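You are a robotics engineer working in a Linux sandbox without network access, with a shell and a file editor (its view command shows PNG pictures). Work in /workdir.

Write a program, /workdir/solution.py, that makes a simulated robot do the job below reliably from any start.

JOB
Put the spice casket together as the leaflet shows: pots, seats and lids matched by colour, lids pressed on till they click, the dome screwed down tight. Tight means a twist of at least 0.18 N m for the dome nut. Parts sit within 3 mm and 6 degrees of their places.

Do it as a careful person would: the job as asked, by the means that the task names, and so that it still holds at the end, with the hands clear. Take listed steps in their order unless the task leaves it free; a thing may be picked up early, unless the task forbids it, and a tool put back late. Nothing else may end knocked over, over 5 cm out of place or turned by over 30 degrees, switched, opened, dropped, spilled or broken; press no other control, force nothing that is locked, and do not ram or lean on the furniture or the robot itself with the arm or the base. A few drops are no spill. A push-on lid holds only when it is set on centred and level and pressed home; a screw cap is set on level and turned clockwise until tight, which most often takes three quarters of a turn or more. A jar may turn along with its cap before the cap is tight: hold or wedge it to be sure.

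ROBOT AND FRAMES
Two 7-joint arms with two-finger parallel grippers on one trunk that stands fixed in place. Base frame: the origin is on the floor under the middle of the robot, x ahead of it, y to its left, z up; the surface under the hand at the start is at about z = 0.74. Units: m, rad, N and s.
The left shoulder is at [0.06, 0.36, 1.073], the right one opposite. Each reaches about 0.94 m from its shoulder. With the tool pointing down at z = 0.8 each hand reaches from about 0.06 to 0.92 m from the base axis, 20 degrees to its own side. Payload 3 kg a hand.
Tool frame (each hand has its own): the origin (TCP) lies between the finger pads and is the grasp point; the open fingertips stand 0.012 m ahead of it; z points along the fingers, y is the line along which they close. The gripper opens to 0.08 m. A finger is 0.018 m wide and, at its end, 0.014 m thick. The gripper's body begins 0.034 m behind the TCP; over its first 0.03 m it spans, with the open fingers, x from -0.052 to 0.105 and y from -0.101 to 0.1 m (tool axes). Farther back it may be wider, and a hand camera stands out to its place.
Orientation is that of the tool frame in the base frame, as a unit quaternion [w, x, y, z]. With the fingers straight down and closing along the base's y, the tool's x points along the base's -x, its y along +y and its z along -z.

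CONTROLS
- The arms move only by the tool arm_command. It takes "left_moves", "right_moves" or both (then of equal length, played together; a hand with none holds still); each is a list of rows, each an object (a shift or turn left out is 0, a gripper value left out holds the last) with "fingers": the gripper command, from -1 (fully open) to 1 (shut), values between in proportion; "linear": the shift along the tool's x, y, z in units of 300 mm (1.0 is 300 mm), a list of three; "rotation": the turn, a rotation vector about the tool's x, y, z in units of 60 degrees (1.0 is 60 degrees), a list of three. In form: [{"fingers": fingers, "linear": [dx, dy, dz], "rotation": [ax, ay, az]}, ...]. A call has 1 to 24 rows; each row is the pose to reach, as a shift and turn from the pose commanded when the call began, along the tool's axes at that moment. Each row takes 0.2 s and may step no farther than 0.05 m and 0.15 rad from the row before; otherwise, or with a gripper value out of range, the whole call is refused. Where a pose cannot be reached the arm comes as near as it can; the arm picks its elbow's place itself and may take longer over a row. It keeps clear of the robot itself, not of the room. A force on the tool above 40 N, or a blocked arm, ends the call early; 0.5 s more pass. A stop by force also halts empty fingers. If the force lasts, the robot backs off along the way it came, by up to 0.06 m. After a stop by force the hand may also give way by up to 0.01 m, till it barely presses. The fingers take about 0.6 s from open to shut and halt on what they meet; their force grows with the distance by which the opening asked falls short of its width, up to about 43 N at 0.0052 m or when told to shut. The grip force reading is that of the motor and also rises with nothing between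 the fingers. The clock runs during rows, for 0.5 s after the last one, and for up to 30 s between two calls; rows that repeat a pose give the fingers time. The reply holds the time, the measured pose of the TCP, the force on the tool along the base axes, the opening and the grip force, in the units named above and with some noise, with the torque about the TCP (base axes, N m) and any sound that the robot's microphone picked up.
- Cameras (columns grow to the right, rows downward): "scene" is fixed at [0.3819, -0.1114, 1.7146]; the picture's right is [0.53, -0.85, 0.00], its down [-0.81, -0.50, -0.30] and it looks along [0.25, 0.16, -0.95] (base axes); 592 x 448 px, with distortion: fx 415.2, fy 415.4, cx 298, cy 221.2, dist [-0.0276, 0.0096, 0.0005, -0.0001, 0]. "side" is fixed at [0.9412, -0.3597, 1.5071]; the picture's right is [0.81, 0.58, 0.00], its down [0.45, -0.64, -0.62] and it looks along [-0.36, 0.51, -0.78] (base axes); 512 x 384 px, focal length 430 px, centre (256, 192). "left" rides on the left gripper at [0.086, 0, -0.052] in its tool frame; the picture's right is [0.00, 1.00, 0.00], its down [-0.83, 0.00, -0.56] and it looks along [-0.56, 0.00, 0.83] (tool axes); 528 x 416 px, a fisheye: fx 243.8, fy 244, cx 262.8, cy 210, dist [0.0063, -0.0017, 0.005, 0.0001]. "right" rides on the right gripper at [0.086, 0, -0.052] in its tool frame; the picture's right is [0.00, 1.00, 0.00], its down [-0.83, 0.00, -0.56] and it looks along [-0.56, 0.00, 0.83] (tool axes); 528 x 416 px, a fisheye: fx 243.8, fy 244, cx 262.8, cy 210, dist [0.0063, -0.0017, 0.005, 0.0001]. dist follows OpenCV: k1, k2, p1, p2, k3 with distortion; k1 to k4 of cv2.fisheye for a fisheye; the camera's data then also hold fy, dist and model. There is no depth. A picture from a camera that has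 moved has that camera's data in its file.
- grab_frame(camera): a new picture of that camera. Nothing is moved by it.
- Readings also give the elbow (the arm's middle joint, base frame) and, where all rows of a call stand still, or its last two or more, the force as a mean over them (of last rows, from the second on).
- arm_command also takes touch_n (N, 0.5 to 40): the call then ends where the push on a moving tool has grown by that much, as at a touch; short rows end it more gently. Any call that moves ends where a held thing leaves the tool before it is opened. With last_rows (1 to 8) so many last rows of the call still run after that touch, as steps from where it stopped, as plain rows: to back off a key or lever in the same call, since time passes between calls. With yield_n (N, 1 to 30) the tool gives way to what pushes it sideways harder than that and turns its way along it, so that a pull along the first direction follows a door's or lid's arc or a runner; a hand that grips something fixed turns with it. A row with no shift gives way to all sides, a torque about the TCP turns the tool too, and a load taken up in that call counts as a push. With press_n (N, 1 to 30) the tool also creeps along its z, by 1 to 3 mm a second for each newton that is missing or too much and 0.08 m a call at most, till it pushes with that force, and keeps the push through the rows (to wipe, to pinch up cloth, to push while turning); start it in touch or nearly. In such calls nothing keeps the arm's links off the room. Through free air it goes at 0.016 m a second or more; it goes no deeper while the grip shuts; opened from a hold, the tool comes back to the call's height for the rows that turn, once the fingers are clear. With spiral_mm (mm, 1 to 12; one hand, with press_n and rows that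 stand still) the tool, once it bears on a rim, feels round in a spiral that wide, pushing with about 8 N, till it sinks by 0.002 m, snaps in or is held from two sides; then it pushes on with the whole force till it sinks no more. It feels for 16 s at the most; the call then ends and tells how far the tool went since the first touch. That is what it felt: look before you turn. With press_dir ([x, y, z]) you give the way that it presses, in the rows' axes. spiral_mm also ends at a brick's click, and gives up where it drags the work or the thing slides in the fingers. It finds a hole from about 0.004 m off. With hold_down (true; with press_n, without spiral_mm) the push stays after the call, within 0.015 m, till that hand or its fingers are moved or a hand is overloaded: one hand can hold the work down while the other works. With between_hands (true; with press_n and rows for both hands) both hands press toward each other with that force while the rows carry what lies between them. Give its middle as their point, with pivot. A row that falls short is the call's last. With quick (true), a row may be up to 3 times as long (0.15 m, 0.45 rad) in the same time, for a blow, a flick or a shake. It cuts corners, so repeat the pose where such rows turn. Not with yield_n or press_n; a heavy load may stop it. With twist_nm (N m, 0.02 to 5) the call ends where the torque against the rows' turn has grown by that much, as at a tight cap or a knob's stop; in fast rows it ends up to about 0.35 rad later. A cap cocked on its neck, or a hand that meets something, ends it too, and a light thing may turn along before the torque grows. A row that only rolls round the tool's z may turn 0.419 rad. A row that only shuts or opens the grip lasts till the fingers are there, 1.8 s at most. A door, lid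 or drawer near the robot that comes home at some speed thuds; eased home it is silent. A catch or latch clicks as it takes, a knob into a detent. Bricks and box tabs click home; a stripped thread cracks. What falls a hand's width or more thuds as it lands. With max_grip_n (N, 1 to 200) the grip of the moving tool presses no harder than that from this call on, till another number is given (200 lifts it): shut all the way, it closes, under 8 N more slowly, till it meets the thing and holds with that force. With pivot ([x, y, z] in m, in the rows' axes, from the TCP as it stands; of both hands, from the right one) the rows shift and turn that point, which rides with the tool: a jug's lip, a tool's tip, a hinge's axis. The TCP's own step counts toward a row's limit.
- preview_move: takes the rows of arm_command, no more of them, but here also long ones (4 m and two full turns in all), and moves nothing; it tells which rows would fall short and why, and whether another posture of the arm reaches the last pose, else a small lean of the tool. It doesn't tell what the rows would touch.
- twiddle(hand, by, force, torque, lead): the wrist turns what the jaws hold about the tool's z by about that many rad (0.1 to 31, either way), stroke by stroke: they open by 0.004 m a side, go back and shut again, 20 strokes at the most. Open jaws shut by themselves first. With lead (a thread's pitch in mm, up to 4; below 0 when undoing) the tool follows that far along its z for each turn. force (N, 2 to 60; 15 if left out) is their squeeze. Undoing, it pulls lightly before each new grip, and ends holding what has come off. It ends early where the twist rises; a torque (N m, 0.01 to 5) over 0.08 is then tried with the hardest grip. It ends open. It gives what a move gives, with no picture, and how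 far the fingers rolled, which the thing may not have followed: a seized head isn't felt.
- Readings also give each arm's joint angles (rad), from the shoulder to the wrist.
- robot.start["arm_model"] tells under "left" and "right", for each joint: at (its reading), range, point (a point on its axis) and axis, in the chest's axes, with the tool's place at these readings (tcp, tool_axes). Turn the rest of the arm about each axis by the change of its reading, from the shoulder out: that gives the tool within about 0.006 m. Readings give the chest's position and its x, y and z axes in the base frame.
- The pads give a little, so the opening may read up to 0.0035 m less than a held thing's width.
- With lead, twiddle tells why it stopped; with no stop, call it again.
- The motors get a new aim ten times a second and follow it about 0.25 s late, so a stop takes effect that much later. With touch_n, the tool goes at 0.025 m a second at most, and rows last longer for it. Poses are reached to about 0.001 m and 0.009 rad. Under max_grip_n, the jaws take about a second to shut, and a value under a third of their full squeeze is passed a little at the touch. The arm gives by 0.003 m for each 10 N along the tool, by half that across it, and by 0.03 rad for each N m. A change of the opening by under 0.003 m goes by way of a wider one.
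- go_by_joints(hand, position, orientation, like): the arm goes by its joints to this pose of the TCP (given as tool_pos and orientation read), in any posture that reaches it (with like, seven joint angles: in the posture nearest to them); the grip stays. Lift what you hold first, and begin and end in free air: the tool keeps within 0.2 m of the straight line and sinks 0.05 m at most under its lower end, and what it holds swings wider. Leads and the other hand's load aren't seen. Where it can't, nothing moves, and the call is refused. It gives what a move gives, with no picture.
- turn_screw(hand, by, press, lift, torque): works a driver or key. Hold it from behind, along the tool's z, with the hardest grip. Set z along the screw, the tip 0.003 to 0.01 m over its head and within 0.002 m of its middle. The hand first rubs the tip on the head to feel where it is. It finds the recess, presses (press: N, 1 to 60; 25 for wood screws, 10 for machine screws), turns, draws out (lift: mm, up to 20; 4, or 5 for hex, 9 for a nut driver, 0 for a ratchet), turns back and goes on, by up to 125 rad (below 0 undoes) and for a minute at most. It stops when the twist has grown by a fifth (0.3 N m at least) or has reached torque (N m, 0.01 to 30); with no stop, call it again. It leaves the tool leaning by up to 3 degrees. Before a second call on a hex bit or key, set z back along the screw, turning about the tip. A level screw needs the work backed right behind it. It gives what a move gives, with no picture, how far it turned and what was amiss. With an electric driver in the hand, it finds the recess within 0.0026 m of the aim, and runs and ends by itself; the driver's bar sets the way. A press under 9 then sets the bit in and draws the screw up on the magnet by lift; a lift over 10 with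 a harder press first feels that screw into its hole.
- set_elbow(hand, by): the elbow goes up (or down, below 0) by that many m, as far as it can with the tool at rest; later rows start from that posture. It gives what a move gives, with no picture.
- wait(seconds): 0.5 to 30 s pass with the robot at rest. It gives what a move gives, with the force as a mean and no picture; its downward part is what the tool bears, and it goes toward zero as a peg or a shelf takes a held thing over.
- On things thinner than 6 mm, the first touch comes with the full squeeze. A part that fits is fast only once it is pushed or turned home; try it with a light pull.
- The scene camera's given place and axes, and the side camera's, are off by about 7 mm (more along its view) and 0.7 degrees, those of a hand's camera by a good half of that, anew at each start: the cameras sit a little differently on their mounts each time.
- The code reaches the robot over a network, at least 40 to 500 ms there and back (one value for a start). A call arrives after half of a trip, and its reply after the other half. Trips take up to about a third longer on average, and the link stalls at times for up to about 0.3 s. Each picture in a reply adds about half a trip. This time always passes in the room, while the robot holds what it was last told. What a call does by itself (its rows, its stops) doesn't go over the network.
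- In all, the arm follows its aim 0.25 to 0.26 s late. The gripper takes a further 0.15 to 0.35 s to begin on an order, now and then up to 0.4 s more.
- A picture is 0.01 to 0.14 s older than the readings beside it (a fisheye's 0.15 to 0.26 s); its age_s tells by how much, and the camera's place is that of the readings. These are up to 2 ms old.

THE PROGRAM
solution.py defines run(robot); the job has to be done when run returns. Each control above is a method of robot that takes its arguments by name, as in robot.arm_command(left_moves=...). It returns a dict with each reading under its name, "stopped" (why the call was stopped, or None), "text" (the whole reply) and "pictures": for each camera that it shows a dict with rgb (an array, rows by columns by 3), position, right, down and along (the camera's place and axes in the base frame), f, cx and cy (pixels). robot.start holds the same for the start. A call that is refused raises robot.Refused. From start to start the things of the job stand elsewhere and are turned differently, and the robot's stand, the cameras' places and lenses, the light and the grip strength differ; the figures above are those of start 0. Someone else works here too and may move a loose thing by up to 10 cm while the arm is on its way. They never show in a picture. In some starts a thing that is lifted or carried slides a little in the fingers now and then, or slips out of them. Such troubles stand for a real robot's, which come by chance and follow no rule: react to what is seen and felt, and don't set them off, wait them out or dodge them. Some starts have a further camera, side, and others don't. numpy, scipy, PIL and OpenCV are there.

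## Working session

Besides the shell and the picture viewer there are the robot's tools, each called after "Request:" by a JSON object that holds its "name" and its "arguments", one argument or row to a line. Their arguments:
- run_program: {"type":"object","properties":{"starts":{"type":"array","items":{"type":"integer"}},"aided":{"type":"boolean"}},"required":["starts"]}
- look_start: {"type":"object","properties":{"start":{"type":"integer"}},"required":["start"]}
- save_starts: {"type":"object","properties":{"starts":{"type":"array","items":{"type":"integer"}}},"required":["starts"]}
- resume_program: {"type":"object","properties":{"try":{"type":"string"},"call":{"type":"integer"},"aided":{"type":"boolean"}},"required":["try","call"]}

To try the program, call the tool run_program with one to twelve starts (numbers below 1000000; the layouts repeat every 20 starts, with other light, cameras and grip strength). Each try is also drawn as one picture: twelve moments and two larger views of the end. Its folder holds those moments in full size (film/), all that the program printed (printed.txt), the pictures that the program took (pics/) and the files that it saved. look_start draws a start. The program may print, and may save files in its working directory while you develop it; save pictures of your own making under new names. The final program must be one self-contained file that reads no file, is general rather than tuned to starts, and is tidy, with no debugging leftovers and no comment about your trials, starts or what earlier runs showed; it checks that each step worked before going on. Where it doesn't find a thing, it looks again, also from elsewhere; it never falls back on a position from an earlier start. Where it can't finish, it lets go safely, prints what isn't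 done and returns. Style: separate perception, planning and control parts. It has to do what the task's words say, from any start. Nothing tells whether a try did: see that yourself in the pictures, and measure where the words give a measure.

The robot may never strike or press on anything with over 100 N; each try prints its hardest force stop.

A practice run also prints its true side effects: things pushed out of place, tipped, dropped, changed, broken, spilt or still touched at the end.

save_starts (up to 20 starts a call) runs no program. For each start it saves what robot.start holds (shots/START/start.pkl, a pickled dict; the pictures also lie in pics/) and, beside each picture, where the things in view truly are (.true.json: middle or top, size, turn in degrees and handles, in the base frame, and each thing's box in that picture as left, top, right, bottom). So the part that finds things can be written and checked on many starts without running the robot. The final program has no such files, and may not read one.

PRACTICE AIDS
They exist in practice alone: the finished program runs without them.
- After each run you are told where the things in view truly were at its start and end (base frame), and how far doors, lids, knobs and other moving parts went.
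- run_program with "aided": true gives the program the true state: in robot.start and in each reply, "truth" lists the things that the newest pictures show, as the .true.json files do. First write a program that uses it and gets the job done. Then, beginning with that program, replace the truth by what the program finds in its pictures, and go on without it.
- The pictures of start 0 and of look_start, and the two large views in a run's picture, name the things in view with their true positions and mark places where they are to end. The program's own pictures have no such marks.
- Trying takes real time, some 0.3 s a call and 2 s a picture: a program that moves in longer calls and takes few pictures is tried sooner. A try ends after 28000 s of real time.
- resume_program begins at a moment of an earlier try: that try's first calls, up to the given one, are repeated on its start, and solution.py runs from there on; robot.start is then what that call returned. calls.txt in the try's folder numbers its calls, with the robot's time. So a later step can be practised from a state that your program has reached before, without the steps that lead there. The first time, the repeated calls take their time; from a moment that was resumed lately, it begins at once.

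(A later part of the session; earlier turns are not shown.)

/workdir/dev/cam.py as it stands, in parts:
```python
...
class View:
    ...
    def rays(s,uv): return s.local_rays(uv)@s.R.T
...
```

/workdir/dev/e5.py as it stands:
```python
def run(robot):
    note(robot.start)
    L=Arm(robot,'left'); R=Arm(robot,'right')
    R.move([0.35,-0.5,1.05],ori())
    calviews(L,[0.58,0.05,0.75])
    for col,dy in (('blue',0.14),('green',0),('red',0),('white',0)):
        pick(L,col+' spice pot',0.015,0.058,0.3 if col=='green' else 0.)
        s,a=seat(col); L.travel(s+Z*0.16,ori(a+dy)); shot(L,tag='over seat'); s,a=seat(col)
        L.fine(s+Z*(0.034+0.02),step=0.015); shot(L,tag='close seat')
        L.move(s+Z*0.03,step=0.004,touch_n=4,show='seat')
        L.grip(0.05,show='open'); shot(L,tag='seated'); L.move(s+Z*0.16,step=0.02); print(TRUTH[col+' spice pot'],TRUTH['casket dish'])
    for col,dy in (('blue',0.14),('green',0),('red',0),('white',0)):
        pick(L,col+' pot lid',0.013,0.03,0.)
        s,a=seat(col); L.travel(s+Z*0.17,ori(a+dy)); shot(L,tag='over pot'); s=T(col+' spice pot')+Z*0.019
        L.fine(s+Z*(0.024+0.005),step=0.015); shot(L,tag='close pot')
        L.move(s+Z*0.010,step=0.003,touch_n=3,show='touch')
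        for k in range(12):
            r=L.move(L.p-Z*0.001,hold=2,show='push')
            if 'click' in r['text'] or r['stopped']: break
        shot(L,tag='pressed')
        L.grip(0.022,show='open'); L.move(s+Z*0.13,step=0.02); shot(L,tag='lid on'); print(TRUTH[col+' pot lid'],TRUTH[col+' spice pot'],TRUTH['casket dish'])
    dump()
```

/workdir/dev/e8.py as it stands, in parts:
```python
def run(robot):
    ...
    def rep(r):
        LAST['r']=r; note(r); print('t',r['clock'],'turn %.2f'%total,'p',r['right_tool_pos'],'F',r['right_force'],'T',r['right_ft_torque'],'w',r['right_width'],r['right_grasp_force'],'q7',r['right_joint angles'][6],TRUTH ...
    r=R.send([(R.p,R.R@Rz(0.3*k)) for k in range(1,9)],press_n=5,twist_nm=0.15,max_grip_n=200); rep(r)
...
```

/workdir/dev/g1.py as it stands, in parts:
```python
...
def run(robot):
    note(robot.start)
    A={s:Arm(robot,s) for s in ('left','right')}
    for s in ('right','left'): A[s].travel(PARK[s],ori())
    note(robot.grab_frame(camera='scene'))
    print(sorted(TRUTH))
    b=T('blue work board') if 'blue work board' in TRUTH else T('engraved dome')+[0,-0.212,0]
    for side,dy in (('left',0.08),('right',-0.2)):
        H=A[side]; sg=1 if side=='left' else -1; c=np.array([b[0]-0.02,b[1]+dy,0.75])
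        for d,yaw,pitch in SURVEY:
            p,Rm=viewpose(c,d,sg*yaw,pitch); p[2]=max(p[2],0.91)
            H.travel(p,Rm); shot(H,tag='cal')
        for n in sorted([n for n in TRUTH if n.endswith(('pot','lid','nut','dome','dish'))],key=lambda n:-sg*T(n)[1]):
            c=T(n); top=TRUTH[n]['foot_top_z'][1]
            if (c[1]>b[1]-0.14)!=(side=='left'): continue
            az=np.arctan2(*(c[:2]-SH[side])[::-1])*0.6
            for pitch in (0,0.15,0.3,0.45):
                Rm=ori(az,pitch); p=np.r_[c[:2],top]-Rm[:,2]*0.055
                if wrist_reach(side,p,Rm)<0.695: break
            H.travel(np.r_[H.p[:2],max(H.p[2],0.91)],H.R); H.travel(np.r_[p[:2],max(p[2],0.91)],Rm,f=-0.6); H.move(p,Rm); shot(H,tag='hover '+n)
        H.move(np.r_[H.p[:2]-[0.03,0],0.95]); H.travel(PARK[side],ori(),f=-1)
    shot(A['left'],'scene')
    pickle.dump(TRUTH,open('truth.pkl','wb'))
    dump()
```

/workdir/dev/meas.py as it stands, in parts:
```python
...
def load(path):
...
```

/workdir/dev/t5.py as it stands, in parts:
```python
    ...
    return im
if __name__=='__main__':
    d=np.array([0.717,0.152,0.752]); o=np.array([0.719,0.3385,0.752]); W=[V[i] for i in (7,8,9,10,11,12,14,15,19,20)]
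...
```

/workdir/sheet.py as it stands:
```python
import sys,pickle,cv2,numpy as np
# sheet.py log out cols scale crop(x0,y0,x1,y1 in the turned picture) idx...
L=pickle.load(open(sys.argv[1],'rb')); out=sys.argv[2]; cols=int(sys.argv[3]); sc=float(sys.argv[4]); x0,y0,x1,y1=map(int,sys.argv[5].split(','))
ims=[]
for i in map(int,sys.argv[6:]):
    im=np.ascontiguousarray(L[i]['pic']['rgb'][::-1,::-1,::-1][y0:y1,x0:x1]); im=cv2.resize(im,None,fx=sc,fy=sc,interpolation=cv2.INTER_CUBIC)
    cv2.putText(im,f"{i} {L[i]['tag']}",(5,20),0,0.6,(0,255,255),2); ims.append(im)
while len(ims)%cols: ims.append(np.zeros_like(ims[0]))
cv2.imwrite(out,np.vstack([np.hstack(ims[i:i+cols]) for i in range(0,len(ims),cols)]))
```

View /workdir/v/a.png

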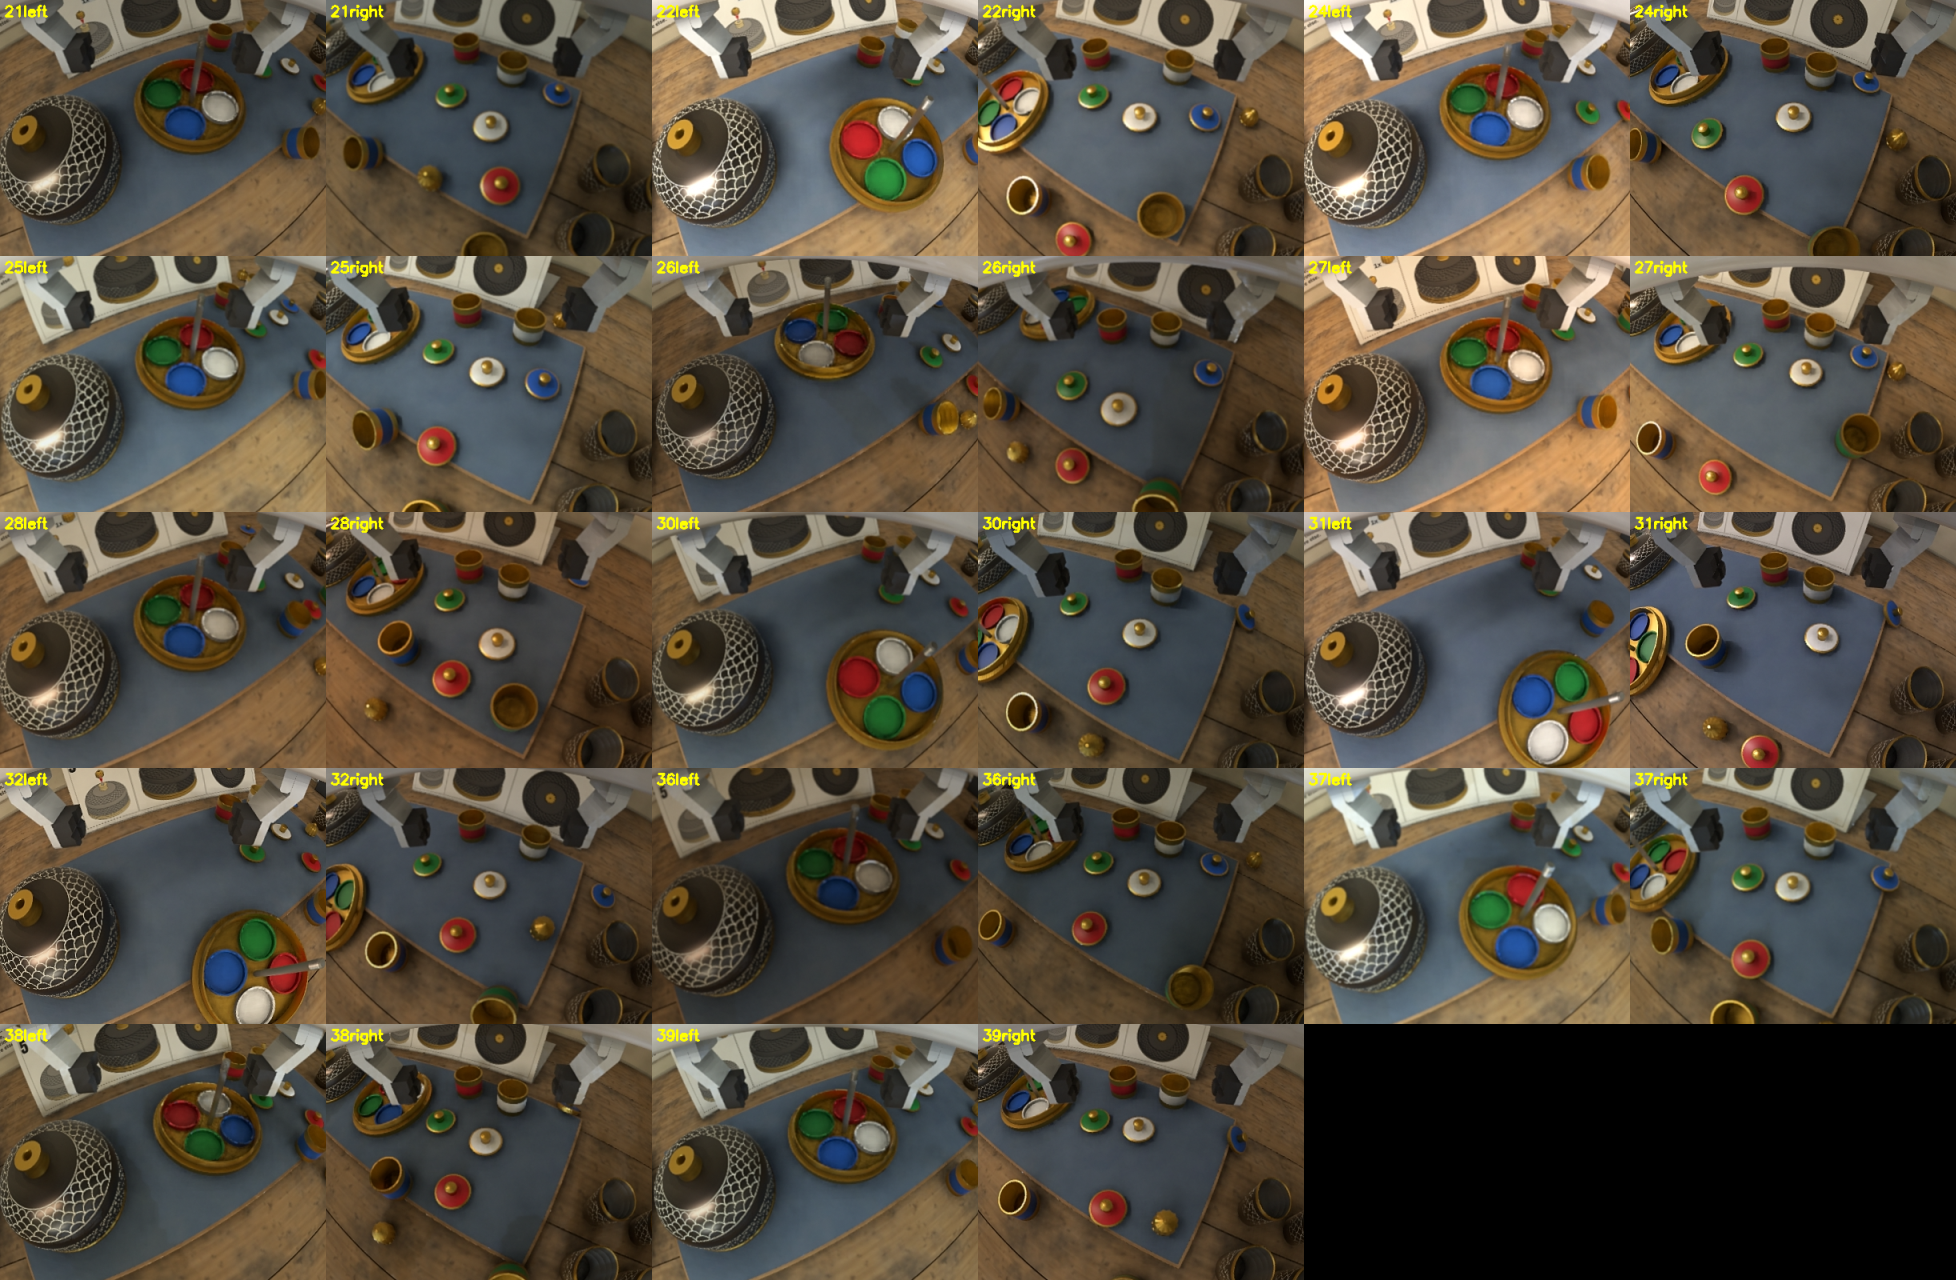

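```bash
cd /workdir; mkdir -p src; cat > dev/c1.py <<'E'
import sys; sys.path.insert(0,'dev')
from cam import *
import glob
MAT=['wood','board','brass','red','green','blue','white','dark','steel']
def shape(*rows):
    return rows
def pot(c): return [(0,0,'brass'),(22,0,'brass'),(22,10,c),(22,28,'brass'),(22,38,'brass'),(19.3,38,'brass'),(19.3,2,'brass'),(0,2,None)]
def lid(c): return [(0,0,'brass'),(19,0,'brass'),(19,6,'brass'),(22,6,'brass'),(22,8,'brass'),(20.5,8,c),(6.5,10,'brass'),(6.5,23,'brass'),(0,23,None)]
nut=[(0,0,'brass'),(14,0,'brass'),(14,20,'brass'),(3.5,24,'brass'),(3.5,30,'brass'),(0,30,None)]
dish=[(0,0,'brass'),(77,0,'brass'),(77,10.5,'brass'),(70.5,10.5,'brass'),(70.5,22,'brass'),(68,22,'brass'),(68,4,'brass'),(4,4,'steel'),(4,110,'steel'),(0,110,None)]
def seat(c): return [(25.4,4,c),(25.4,12,c),(23,12,c),(23,5,c),(0,5,None)]
dome=[(76,0,'brass'),(76,3,'dark'),(75,38,'dark'),(70,51,'dark'),(41.5,67.5,'dark'),(14,72,'brass'),(14,87,'brass'),(15,89,'brass'),(0,89,None)]
def cast(o,d,prof,c):
    o=(o-c)*1000; T=np.full(len(d),np.inf); Lb=np.full(len(d),-1)
    for (r0,z0,m),(r1,z1,_) in zip(prof,prof[1:]):
        with np.errstate(all='ignore'):
            if z0==z1:
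                t=(z0-o[2])/d[:,2]; r=np.hypot(o[0]+t*d[:,0],o[1]+t*d[:,1]); ts=[np.where((r-r0)*(r-r1)<=0,t,np.inf)]
            else:
                k=(r1-r0)/(z1-z0); e=r0+k*(o[2]-z0)
                A=d[:,0]**2+d[:,1]**2-(k*d[:,2])**2; B=o[0]*d[:,0]+o[1]*d[:,1]-e*k*d[:,2]; C=o[0]**2+o[1]**2-e*e
                s=np.sqrt(B*B-A*C); ts=[]
                for t in((-B-s)/A,(-B+s)/A):
                    z=o[2]+t*d[:,2]; ts.append(np.where((z-z0)*(z-z1)<=0,t,np.inf))
        for t in ts:
            b=(t>0)&(t<T); T[b]=t[b]; Lb[b]=MAT.index(m)
    return T,Lb
SEAT={'green':45,'red':-45,'blue':135,'white':-135}
def bodies(tr):
    out=[]
    for t in tr:
        n=t['name']; c=np.r_[t['centre'][:2],t['foot_top_z'][0]]
        if t['tilt']>1: continue
        if n.endswith('spice pot'): out.append((pot(n.split()[0]),c,1))
        if n.endswith('pot lid'): out.append((lid(n.split()[0]),c,2))
        if n.endswith('nut'): out.append((nut,c,3))
        if n=='engraved dome': out.append((dome,c,4))
        if n=='casket dish':
            out.append((dish,c,5))
            for k,a in SEAT.items():
                a=np.radians(a+t['yaw']+90); out.append((seat(k),c+[.04*np.cos(a),.04*np.sin(a),0],6))
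    return out
if __name__=='__main__':
  rows=[]; rng=np.random.default_rng(0)
  for f in sorted(glob.glob('data/*.pkl')):
    s=int(f[5:-4]); L,M=pickle.load(open(f,'rb'))
    dm=[t for e in L for t in e['truth'] if t['name']=='engraved dome'][0]['centre']; b=np.array(dm[:2])-[0,0.212]
    for i,e in enumerate(L):
        if e['cam']=='scene': continue
        v=View(e['pic'],M[e['cam']]); yy,xx=np.mgrid[:416:2,:528:2]; d=v.rays(np.c_[xx.ravel(),yy.ravel()].astype(float))
        T=np.full(len(d),np.inf); Lb=np.full(len(d),-1); K=Lb*0
        t=(0.752-v.p[2])/d[:,2]; X=v.p+d*t[:,None]; q=X[:,:2]-b
        Lb[(t>0)&(abs(q[:,0])<0.1)&(abs(q[:,1])<0.26)]=1; Lb[(t>0)&(q[:,0]<-0.17)&(X[:,0]>0.33)&(abs(q[:,1])<0.3)]=0
        for pr,c,k in bodies(e['truth']):
            u=(c-v.p)/np.linalg.norm(c-v.p); sel=np.nonzero(d@u>np.cos(np.arctan((0.12 if k in(4,5) else 0.05)/np.linalg.norm(c-v.p))))[0]
            t,l=cast(v.p,d[sel],pr,c); w=t<T[sel]; T[sel[w]]=t[w]; Lb[sel[w]]=l[w]; K[sel[w]]=k
        Lb=Lb.reshape(yy.shape); K=K.reshape(yy.shape); Lb[(yy>270)|(np.hypot(xx-263,yy-210)>245)]=-1
        u=(Lb+1).astype(np.uint8); ok=(cv2.erode(u,np.ones((3,3)))==cv2.dilate(u,np.ones((3,3))))&(Lb>=0)
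        for m in range(9):
          for k in range(7):
            px=v.rgb[::2,::2][ok&(Lb==m)&(K==k)]
            if len(px)>3:
                px=px[rng.choice(len(px),min(len(px),150),replace=False)]
                rows.append(np.c_[np.tile([s,e['cam']=='right',i,m,k],(len(px),1)),px])
  np.save('v/px.npy',np.vstack(rows))
E
time python dev/c1.py; cat > dev/c2.py <<'E'
import numpy as np
D=np.load('v/px.npy').astype(float)
f=np.log(D[:,5:]+8); F=np.c_[f[:,0]-f[:,1],f[:,2]-f[:,1],f[:,1]]
for s in np.unique(D[:,0]):
  for c in (0,1):
    w=(D[:,0]==s)&(D[:,1]==c); out=[]
    for m in (0,1):
        per=np.array([np.median(F[w&(D[:,3]==m)&(D[:,2]==i)],0) for i in np.unique(D[w&(D[:,3]==m),2])]); out+=[np.round(np.median(per,0),2),np.round(per.std(0),2)]
    for m in (2,6): out.append(np.round(np.median(F[w&(D[:,3]==m)],0),2))
    print(int(s),c,*out)
E
python dev/c2.py
```

```text
Traceback (most recent call last):
  File "/workdir/dev/c1.py", line 54, in <module>
    for pr,c,k in bodies(e['truth']):
                  ~~~~~~^^^^^^^^^^^^
  File "/workdir/dev/c1.py", line 32, in bodies
    n=t['name']; c=np.r_[t['centre'][:2],t['foot_top_z'][0]]
                                         ~^^^^^^^^^^^^^^
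KeyError: 'foot_top_z'

real	0m1.229s
user	0m1.148s
sys	0m0.157s
Traceback (most recent call last):
  File "/workdir/dev/c2.py", line 2, in <module>
    D=np.load('v/px.npy').astype(float)
      ~~~~~~~^^^^^^^^^^^^
FileNotFoundError: [Errno 2] No such file or directory: 'v/px.npy'
```

```bash
cd /workdir; sed -i "s/        n=t\['name'\]; c=np.r_/        if 'foot_top_z' not in t: continue\n        n=t['name']; c=np.r_/" dev/c1.py; time python dev/c1.py; python dev/c2.py
```

```text
21 0 [ 0.21 -0.35  4.71] [0.   0.01 0.08] [-0.12  0.08  4.4 ] [0.   0.01 0.07] [ 0.3  -1.04  4.16] [ 0.03 -0.11  5.06]
21 1 [ 0.18 -0.32  4.58] [0.   0.01 0.12] [-0.15  0.1   4.42] [0.   0.01 0.11] [ 0.27 -1.01  4.09] [ 0.01 -0.08  5.04]
22 0 [ 0.2  -0.34  4.98] [0.01 0.01 0.05] [-0.11  0.09  4.69] [0.   0.01 0.07] [ 0.31 -1.01  4.44] [ 0.04 -0.09  5.32]
22 1 [ 0.24 -0.37  4.69] [0.   0.   0.09] [-0.09  0.07  4.69] [0.   0.   0.06] [ 0.32 -1.01  4.33] [ 0.06 -0.11  5.34]
24 0 [ 0.23 -0.33  5.  ] [0.   0.02 0.06] [-0.09  0.1   4.7 ] [0.   0.01 0.05] [ 0.34 -1.03  4.48] [ 0.06 -0.09  5.33]
24 1 [ 0.22 -0.33  4.66] [0.01 0.01 0.08] [-0.1   0.1   4.46] [0.   0.   0.07] [ 0.32 -1.04  4.08] [ 0.05 -0.09  5.14]
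25 0 [ 0.17 -0.35  4.9 ] [0.   0.01 0.07] [-0.15  0.09  4.6 ] [0.   0.   0.05] [ 0.29 -1.03  4.3 ] [ 0.   -0.09  5.24]
25 1 [ 0.19 -0.34  4.76] [0.01 0.   0.1 ] [-0.14  0.1   4.65] [0.   0.   0.08] [ 0.3  -1.03  4.28] [ 0.02 -0.09  5.29]
26 0 [ 0.24 -0.36  4.63] [0.   0.01 0.06] [-0.1   0.08  4.38] [0.   0.01 0.06] [ 0.31 -1.04  4.32] [ 0.07 -0.14  4.96]
26 1 [ 0.25 -0.36  4.48] [0.   0.01 0.08] [-0.08  0.07  4.25] [0.01 0.01 0.08] [ 0.32 -1.01  4.13] [ 0.08 -0.14  4.92]
27 0 [ 0.29 -0.43  5.02] [0.   0.01 0.07] [-0.02  0.01  4.74] [0.01 0.   0.08] [ 0.4  -1.12  4.51] [ 0.12 -0.16  5.36]
27 1 [ 0.25 -0.39  4.85] [0.01 0.01 0.13] [-0.07  0.04  4.71] [0.  0.  0.1] [ 0.35 -1.11  4.29] [ 0.06 -0.13  5.29]
28 0 [ 0.26 -0.4   4.68] [0.   0.01 0.07] [-0.07  0.04  4.33] [0.   0.   0.05] [ 0.34 -1.09  4.2 ] [ 0.08 -0.15  5.  ]
28 1 [ 0.31 -0.43  4.57] [0.   0.01 0.08] [-0.01  0.    4.32] [0.01 0.01 0.11] [ 0.41 -1.12  4.08] [ 0.13 -0.18  5.03]
30 0 [ 0.22 -0.37  4.78] [0.   0.01 0.09] [-0.11  0.07  4.53] [0.   0.01 0.08] [ 0.32 -1.06  4.28] [ 0.04 -0.12  5.09]
30 1 [ 0.19 -0.33  4.56] [0.   0.01 0.07] [-0.13  0.1   4.42] [0.   0.01 0.09] [ 0.31 -1.06  4.13] [ 0.02 -0.1   5.06]
31 0 [ 0.22 -0.31  4.82] [0.   0.01 0.05] [-0.1   0.12  4.6 ] [0.   0.01 0.07] [ 0.33 -1.01  4.23] [ 0.05 -0.07  4.95]
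31 1 [ 0.22 -0.26  4.62] [0.   0.   0.06] [-0.1   0.16  4.5 ] [0.   0.   0.07] [ 0.37 -1.01  4.09] [ 0.04 -0.02  5.14]
32 0 [ 0.24 -0.38  4.79] [0.   0.01 0.09] [-0.08  0.06  4.53] [0.   0.   0.07] [ 0.33 -1.06  4.23] [ 0.06 -0.12  5.11]
32 1 [ 0.24 -0.36  4.51] [0.   0.01 0.05] [-0.09  0.08  4.36] [0.   0.01 0.08] [ 0.32 -0.99  4.04] [ 0.06 -0.09  4.99]
36 0 [ 0.27 -0.41  4.35] [0.   0.01 0.07] [-0.07  0.03  4.08] [0.   0.01 0.06] [ 0.35 -1.12  3.95] [ 0.1  -0.19  4.66]
36 1 [ 0.21 -0.37  4.48] [0.   0.   0.09] [-0.11  0.06  4.27] [0.   0.   0.09] [ 0.29 -1.06  4.06] [ 0.05 -0.15  4.9 ]
37 0 [ 0.16 -0.34  4.91] [0.   0.01 0.05] [-0.16  0.1   4.62] [0.   0.   0.08] [ 0.25 -0.99  4.49] [-0.01 -0.1   5.3 ]
37 1 [ 0.17 -0.33  4.71] [0.01 0.01 0.08] [-0.15  0.1   4.57] [0.01 0.01 0.06] [ 0.27 -1.01  4.35] [ 0.   -0.1   5.24]
38 0 [ 0.22 -0.39  4.53] [0.   0.   0.05] [-0.1   0.03  4.26] [0.01 0.01 0.06] [ 0.32 -1.08  4.14] [ 0.04 -0.14  4.91]
38 1 [ 0.25 -0.39  4.4 ] [0.   0.   0.08] [-0.08  0.05  4.2 ] [0.01 0.01 0.08] [ 0.35 -1.1   4.01] [ 0.06 -0.14  4.91]
39 0 [ 0.18 -0.34  4.75] [0.   0.01 0.05] [-0.16  0.1   4.43] [0.   0.01 0.05] [ 0.28 -1.03  4.2 ] [ 0.   -0.09  5.08]
39 1 [ 0.24 -0.35  4.52] [0.   0.01 0.09] [-0.09  0.09  4.38] [0.   0.   0.08] [ 0.33 -1.04  4.04] [ 0.06 -0.1   5.07]
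real	0m22.341s
user	0m21.981s
sys	0m0.393s
```

```bash
cd /workdir; cat > dev/c2.py <<'E'
import numpy as np,cv2
D=np.load('v/px.npy').astype(float)
MAT=['wood','board','brass','red','green','blue','white','dark','steel']
F=np.zeros((len(D),3))
for s in np.unique(D[:,0]):
  for c in (0,1):
    w=(D[:,0]==s)&(D[:,1]==c); g=np.median(D[w&(D[:,3]==1),5:],0)
    f=np.log(D[w,5:]/g+0.1); F[w]=np.c_[f[:,0]-f[:,1],f[:,2]-f[:,1],f.mean(1)]
np.save('v/F.npy',F)
col=[(60,120,170),(160,130,100),(0,200,255),(0,0,255),(0,200,0),(255,60,0),(255,255,255),(120,120,120),(255,0,255)]
A=np.zeros((900,900,3),np.uint8);B=A.copy()
idx=np.random.default_rng(0).permutation(len(D))[:150000]
for i in idx:
    a,b,l=F[i]; c=col[int(D[i,3])]
    cv2.circle(A,(int(350+a*330),int(330-b*330)),0,c,-1); cv2.circle(B,(int(550+(b-0.6*a)*300),int(450-l*300)),0,c,-1)
for im,(x,y,k) in ((A,(350,330,330)),(B,(550,450,300))):
    for t in np.arange(-1.5,1.6,.5): cv2.line(im,(int(x+t*k),0),(int(x+t*k),900),(50,50,50)); cv2.line(im,(0,int(y+t*k)),(900,int(y+t*k)),(50,50,50))
cv2.imwrite('v/a.png',np.hstack([A,B]))
np.set_printoptions(suppress=True,linewidth=200)
for m in range(9):
  for k in range(7):
    w=(D[:,3]==m)&(D[:,4]==k)
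    if w.sum()>50: print(MAT[m],k,w.sum(),*[np.round(np.percentile(F[w,j],[3,16,50,84,97]),2) for j in range(3)])
E
python dev/c2.py
```

```text
wood 0 42741 [0.28 0.31 0.33 0.35 0.38] [-0.51 -0.47 -0.43 -0.4  -0.35] [-0.15  0.12  0.28  0.42  0.52]
board 0 55668 [-0.03 -0.01 -0.    0.01  0.03] [-0.04 -0.02  0.    0.02  0.03] [-0.31 -0.07  0.1   0.21  0.3 ]
brass 1 43951 [0.23 0.39 0.52 0.58 0.64] [-2.01 -1.79 -1.43 -0.95 -0.68] [-1.32 -0.99 -0.75 -0.35  0.18]
brass 2 20159 [-0.38  0.24  0.37  0.43  1.55] [-1.68 -1.17 -1.   -0.74 -0.31] [-1.19 -0.83 -0.07  0.32  0.84]
brass 3 20450 [0.26 0.34 0.41 0.48 0.53] [-1.45 -1.24 -1.05 -0.84 -0.52] [-0.81 -0.55 -0.21  0.22  0.67]
brass 4 14230 [0.16 0.35 0.4  0.44 0.58] [-1.62 -1.16 -1.04 -0.9  -0.59] [-1.16 -0.57  0.13  0.53  0.81]
brass 5 38626 [0.17 0.33 0.43 0.5  0.63] [-1.85 -1.46 -1.11 -0.87 -0.54] [-0.93 -0.71 -0.38  0.06  0.73]
red 1 9118 [1.   1.21 1.39 1.55 1.71] [-0.22 -0.07  0.01  0.06  0.1 ] [-1.08 -0.87 -0.61 -0.4  -0.28]
red 2 20785 [0.71 1.11 1.45 1.6  1.68] [-0.43 -0.19 -0.11 -0.04  0.01] [-0.67 -0.46 -0.26  0.07  0.44]
red 6 26948 [0.77 1.28 1.49 1.68 2.12] [-0.43 -0.19 -0.11 -0.05  0.02] [-1.41 -0.77 -0.36 -0.14  0.22]
green 1 6911 [-0.9  -0.8  -0.63 -0.36 -0.04] [-0.98 -0.91 -0.85 -0.76 -0.62] [-1.16 -0.89 -0.67 -0.47 -0.3 ]
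green 2 18446 [-0.97 -0.88 -0.72 -0.41 -0.04] [-0.93 -0.87 -0.82 -0.72 -0.48] [-0.56 -0.38 -0.21  0.06  0.47]
green 6 25674 [-1.36 -0.93 -0.77 -0.58 -0.12] [-1.21 -0.93 -0.83 -0.76 -0.59] [-1.45 -0.75 -0.36 -0.15  0.09]
blue 1 6438 [-0.6  -0.49 -0.3  -0.1   0.09] [0.16 0.3  0.42 0.49 0.53] [-1.09 -0.89 -0.52 -0.2  -0.02]
blue 2 8783 [-0.63 -0.53 -0.39 -0.24  0.06] [0.17 0.37 0.45 0.49 0.53] [-0.55 -0.39 -0.19  0.02  0.39]
blue 6 26073 [-0.94 -0.61 -0.43 -0.18  0.11] [0.1  0.38 0.47 0.52 0.67] [-1.14 -0.51 -0.14  0.06  0.41]
white 1 9596 [0.07 0.1  0.13 0.16 0.18] [-0.23 -0.19 -0.16 -0.14 -0.11] [-0.19  0.03  0.37  0.6   0.78]
white 2 21275 [0.11 0.14 0.15 0.17 0.19] [-0.24 -0.22 -0.19 -0.17 -0.13] [0.37 0.61 0.8  0.94 1.06]
white 6 27048 [0.11 0.15 0.16 0.18 0.2 ] [-0.26 -0.22 -0.19 -0.18 -0.15] [-0.08  0.45  0.73  0.88  0.98]
dark 4 27140 [0.09 0.14 0.19 0.24 0.29] [-0.43 -0.33 -0.24 -0.17 -0.11] [-1.01 -0.73 -0.32  0.34  0.82]
steel 5 7247 [0.11 0.16 0.22 0.3  0.39] [-0.73 -0.39 -0.27 -0.2  -0.13] [-0.44 -0.14  0.04  0.23  0.63]
```

View /workdir/v/a.png

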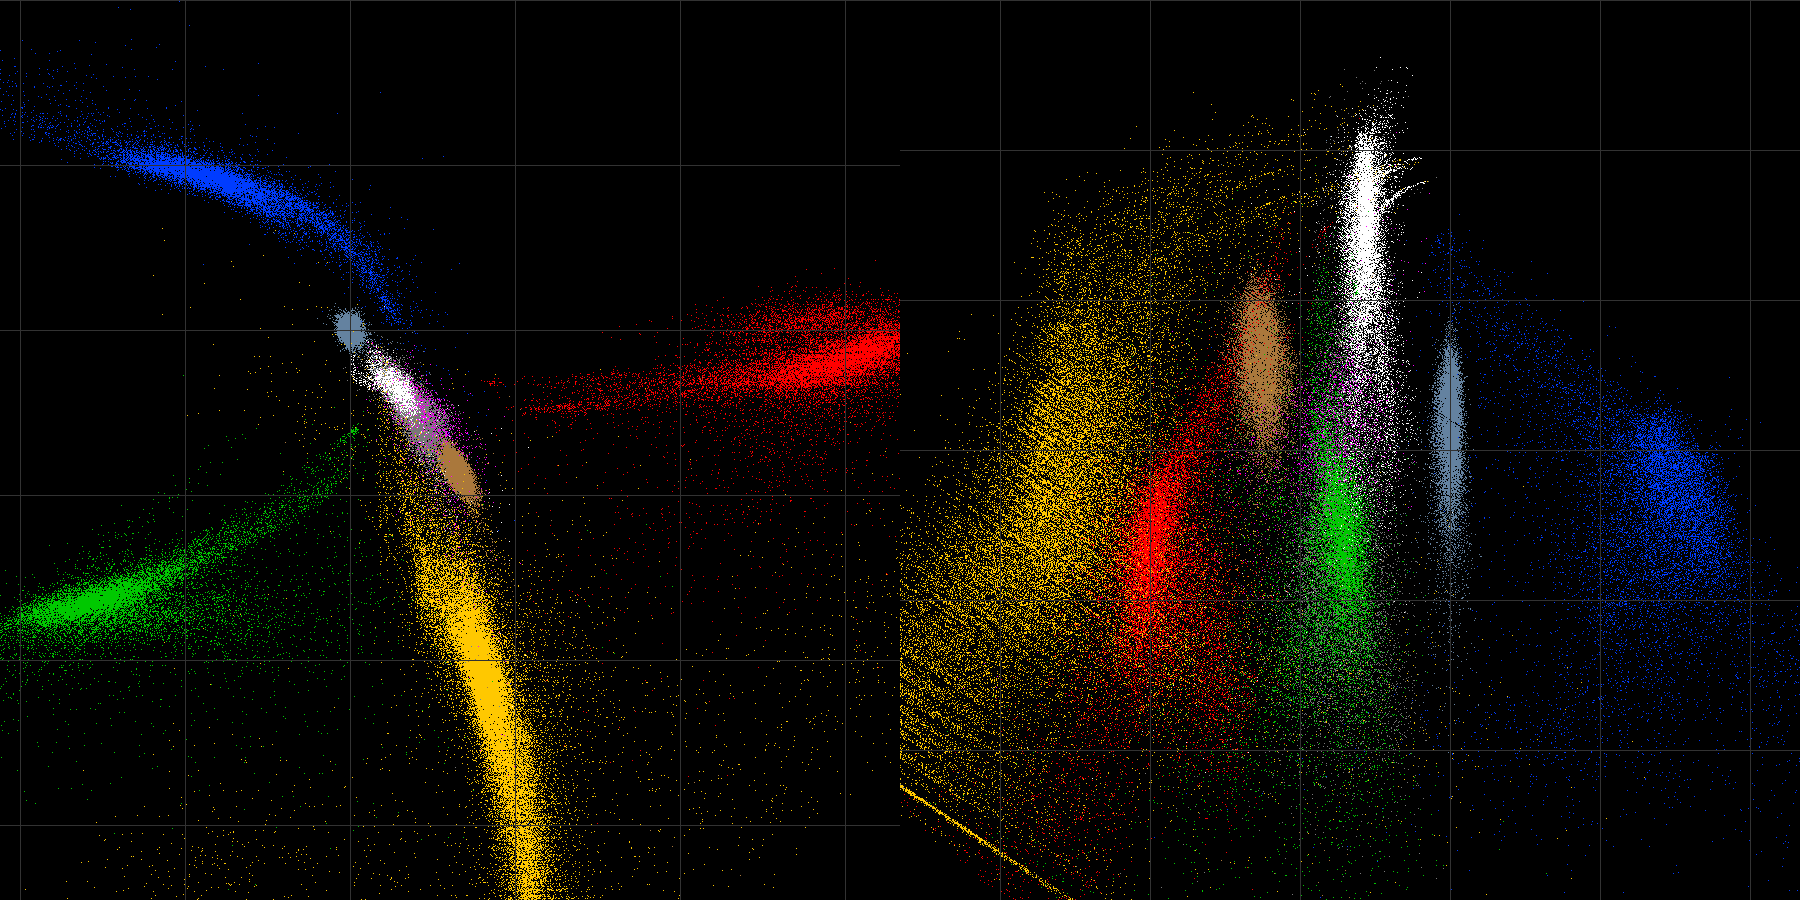

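```bash
cd /workdir; python sheet.py runs/007_start13/log.pkl v/a.png 4 2.4 164,30,364,230 22 23 24 29 25 26 27 28 8 9 11 12; python sheet.py runs/006_start13/log.pkl v/b.png 4 2.4 164,30,364,230 33 34 36 37 54 55 57 58; python - <<'E'
import cv2,numpy as np
cv2.imwrite('/workdir/v/a.png',cv2.resize(np.vstack([cv2.imread('/workdir/v/a.png'),cv2.imread('/workdir/v/b.png')]),None,fx=.8,fy=.8,interpolation=cv2.INTER_AREA))
E
```

```text
(no output)
```

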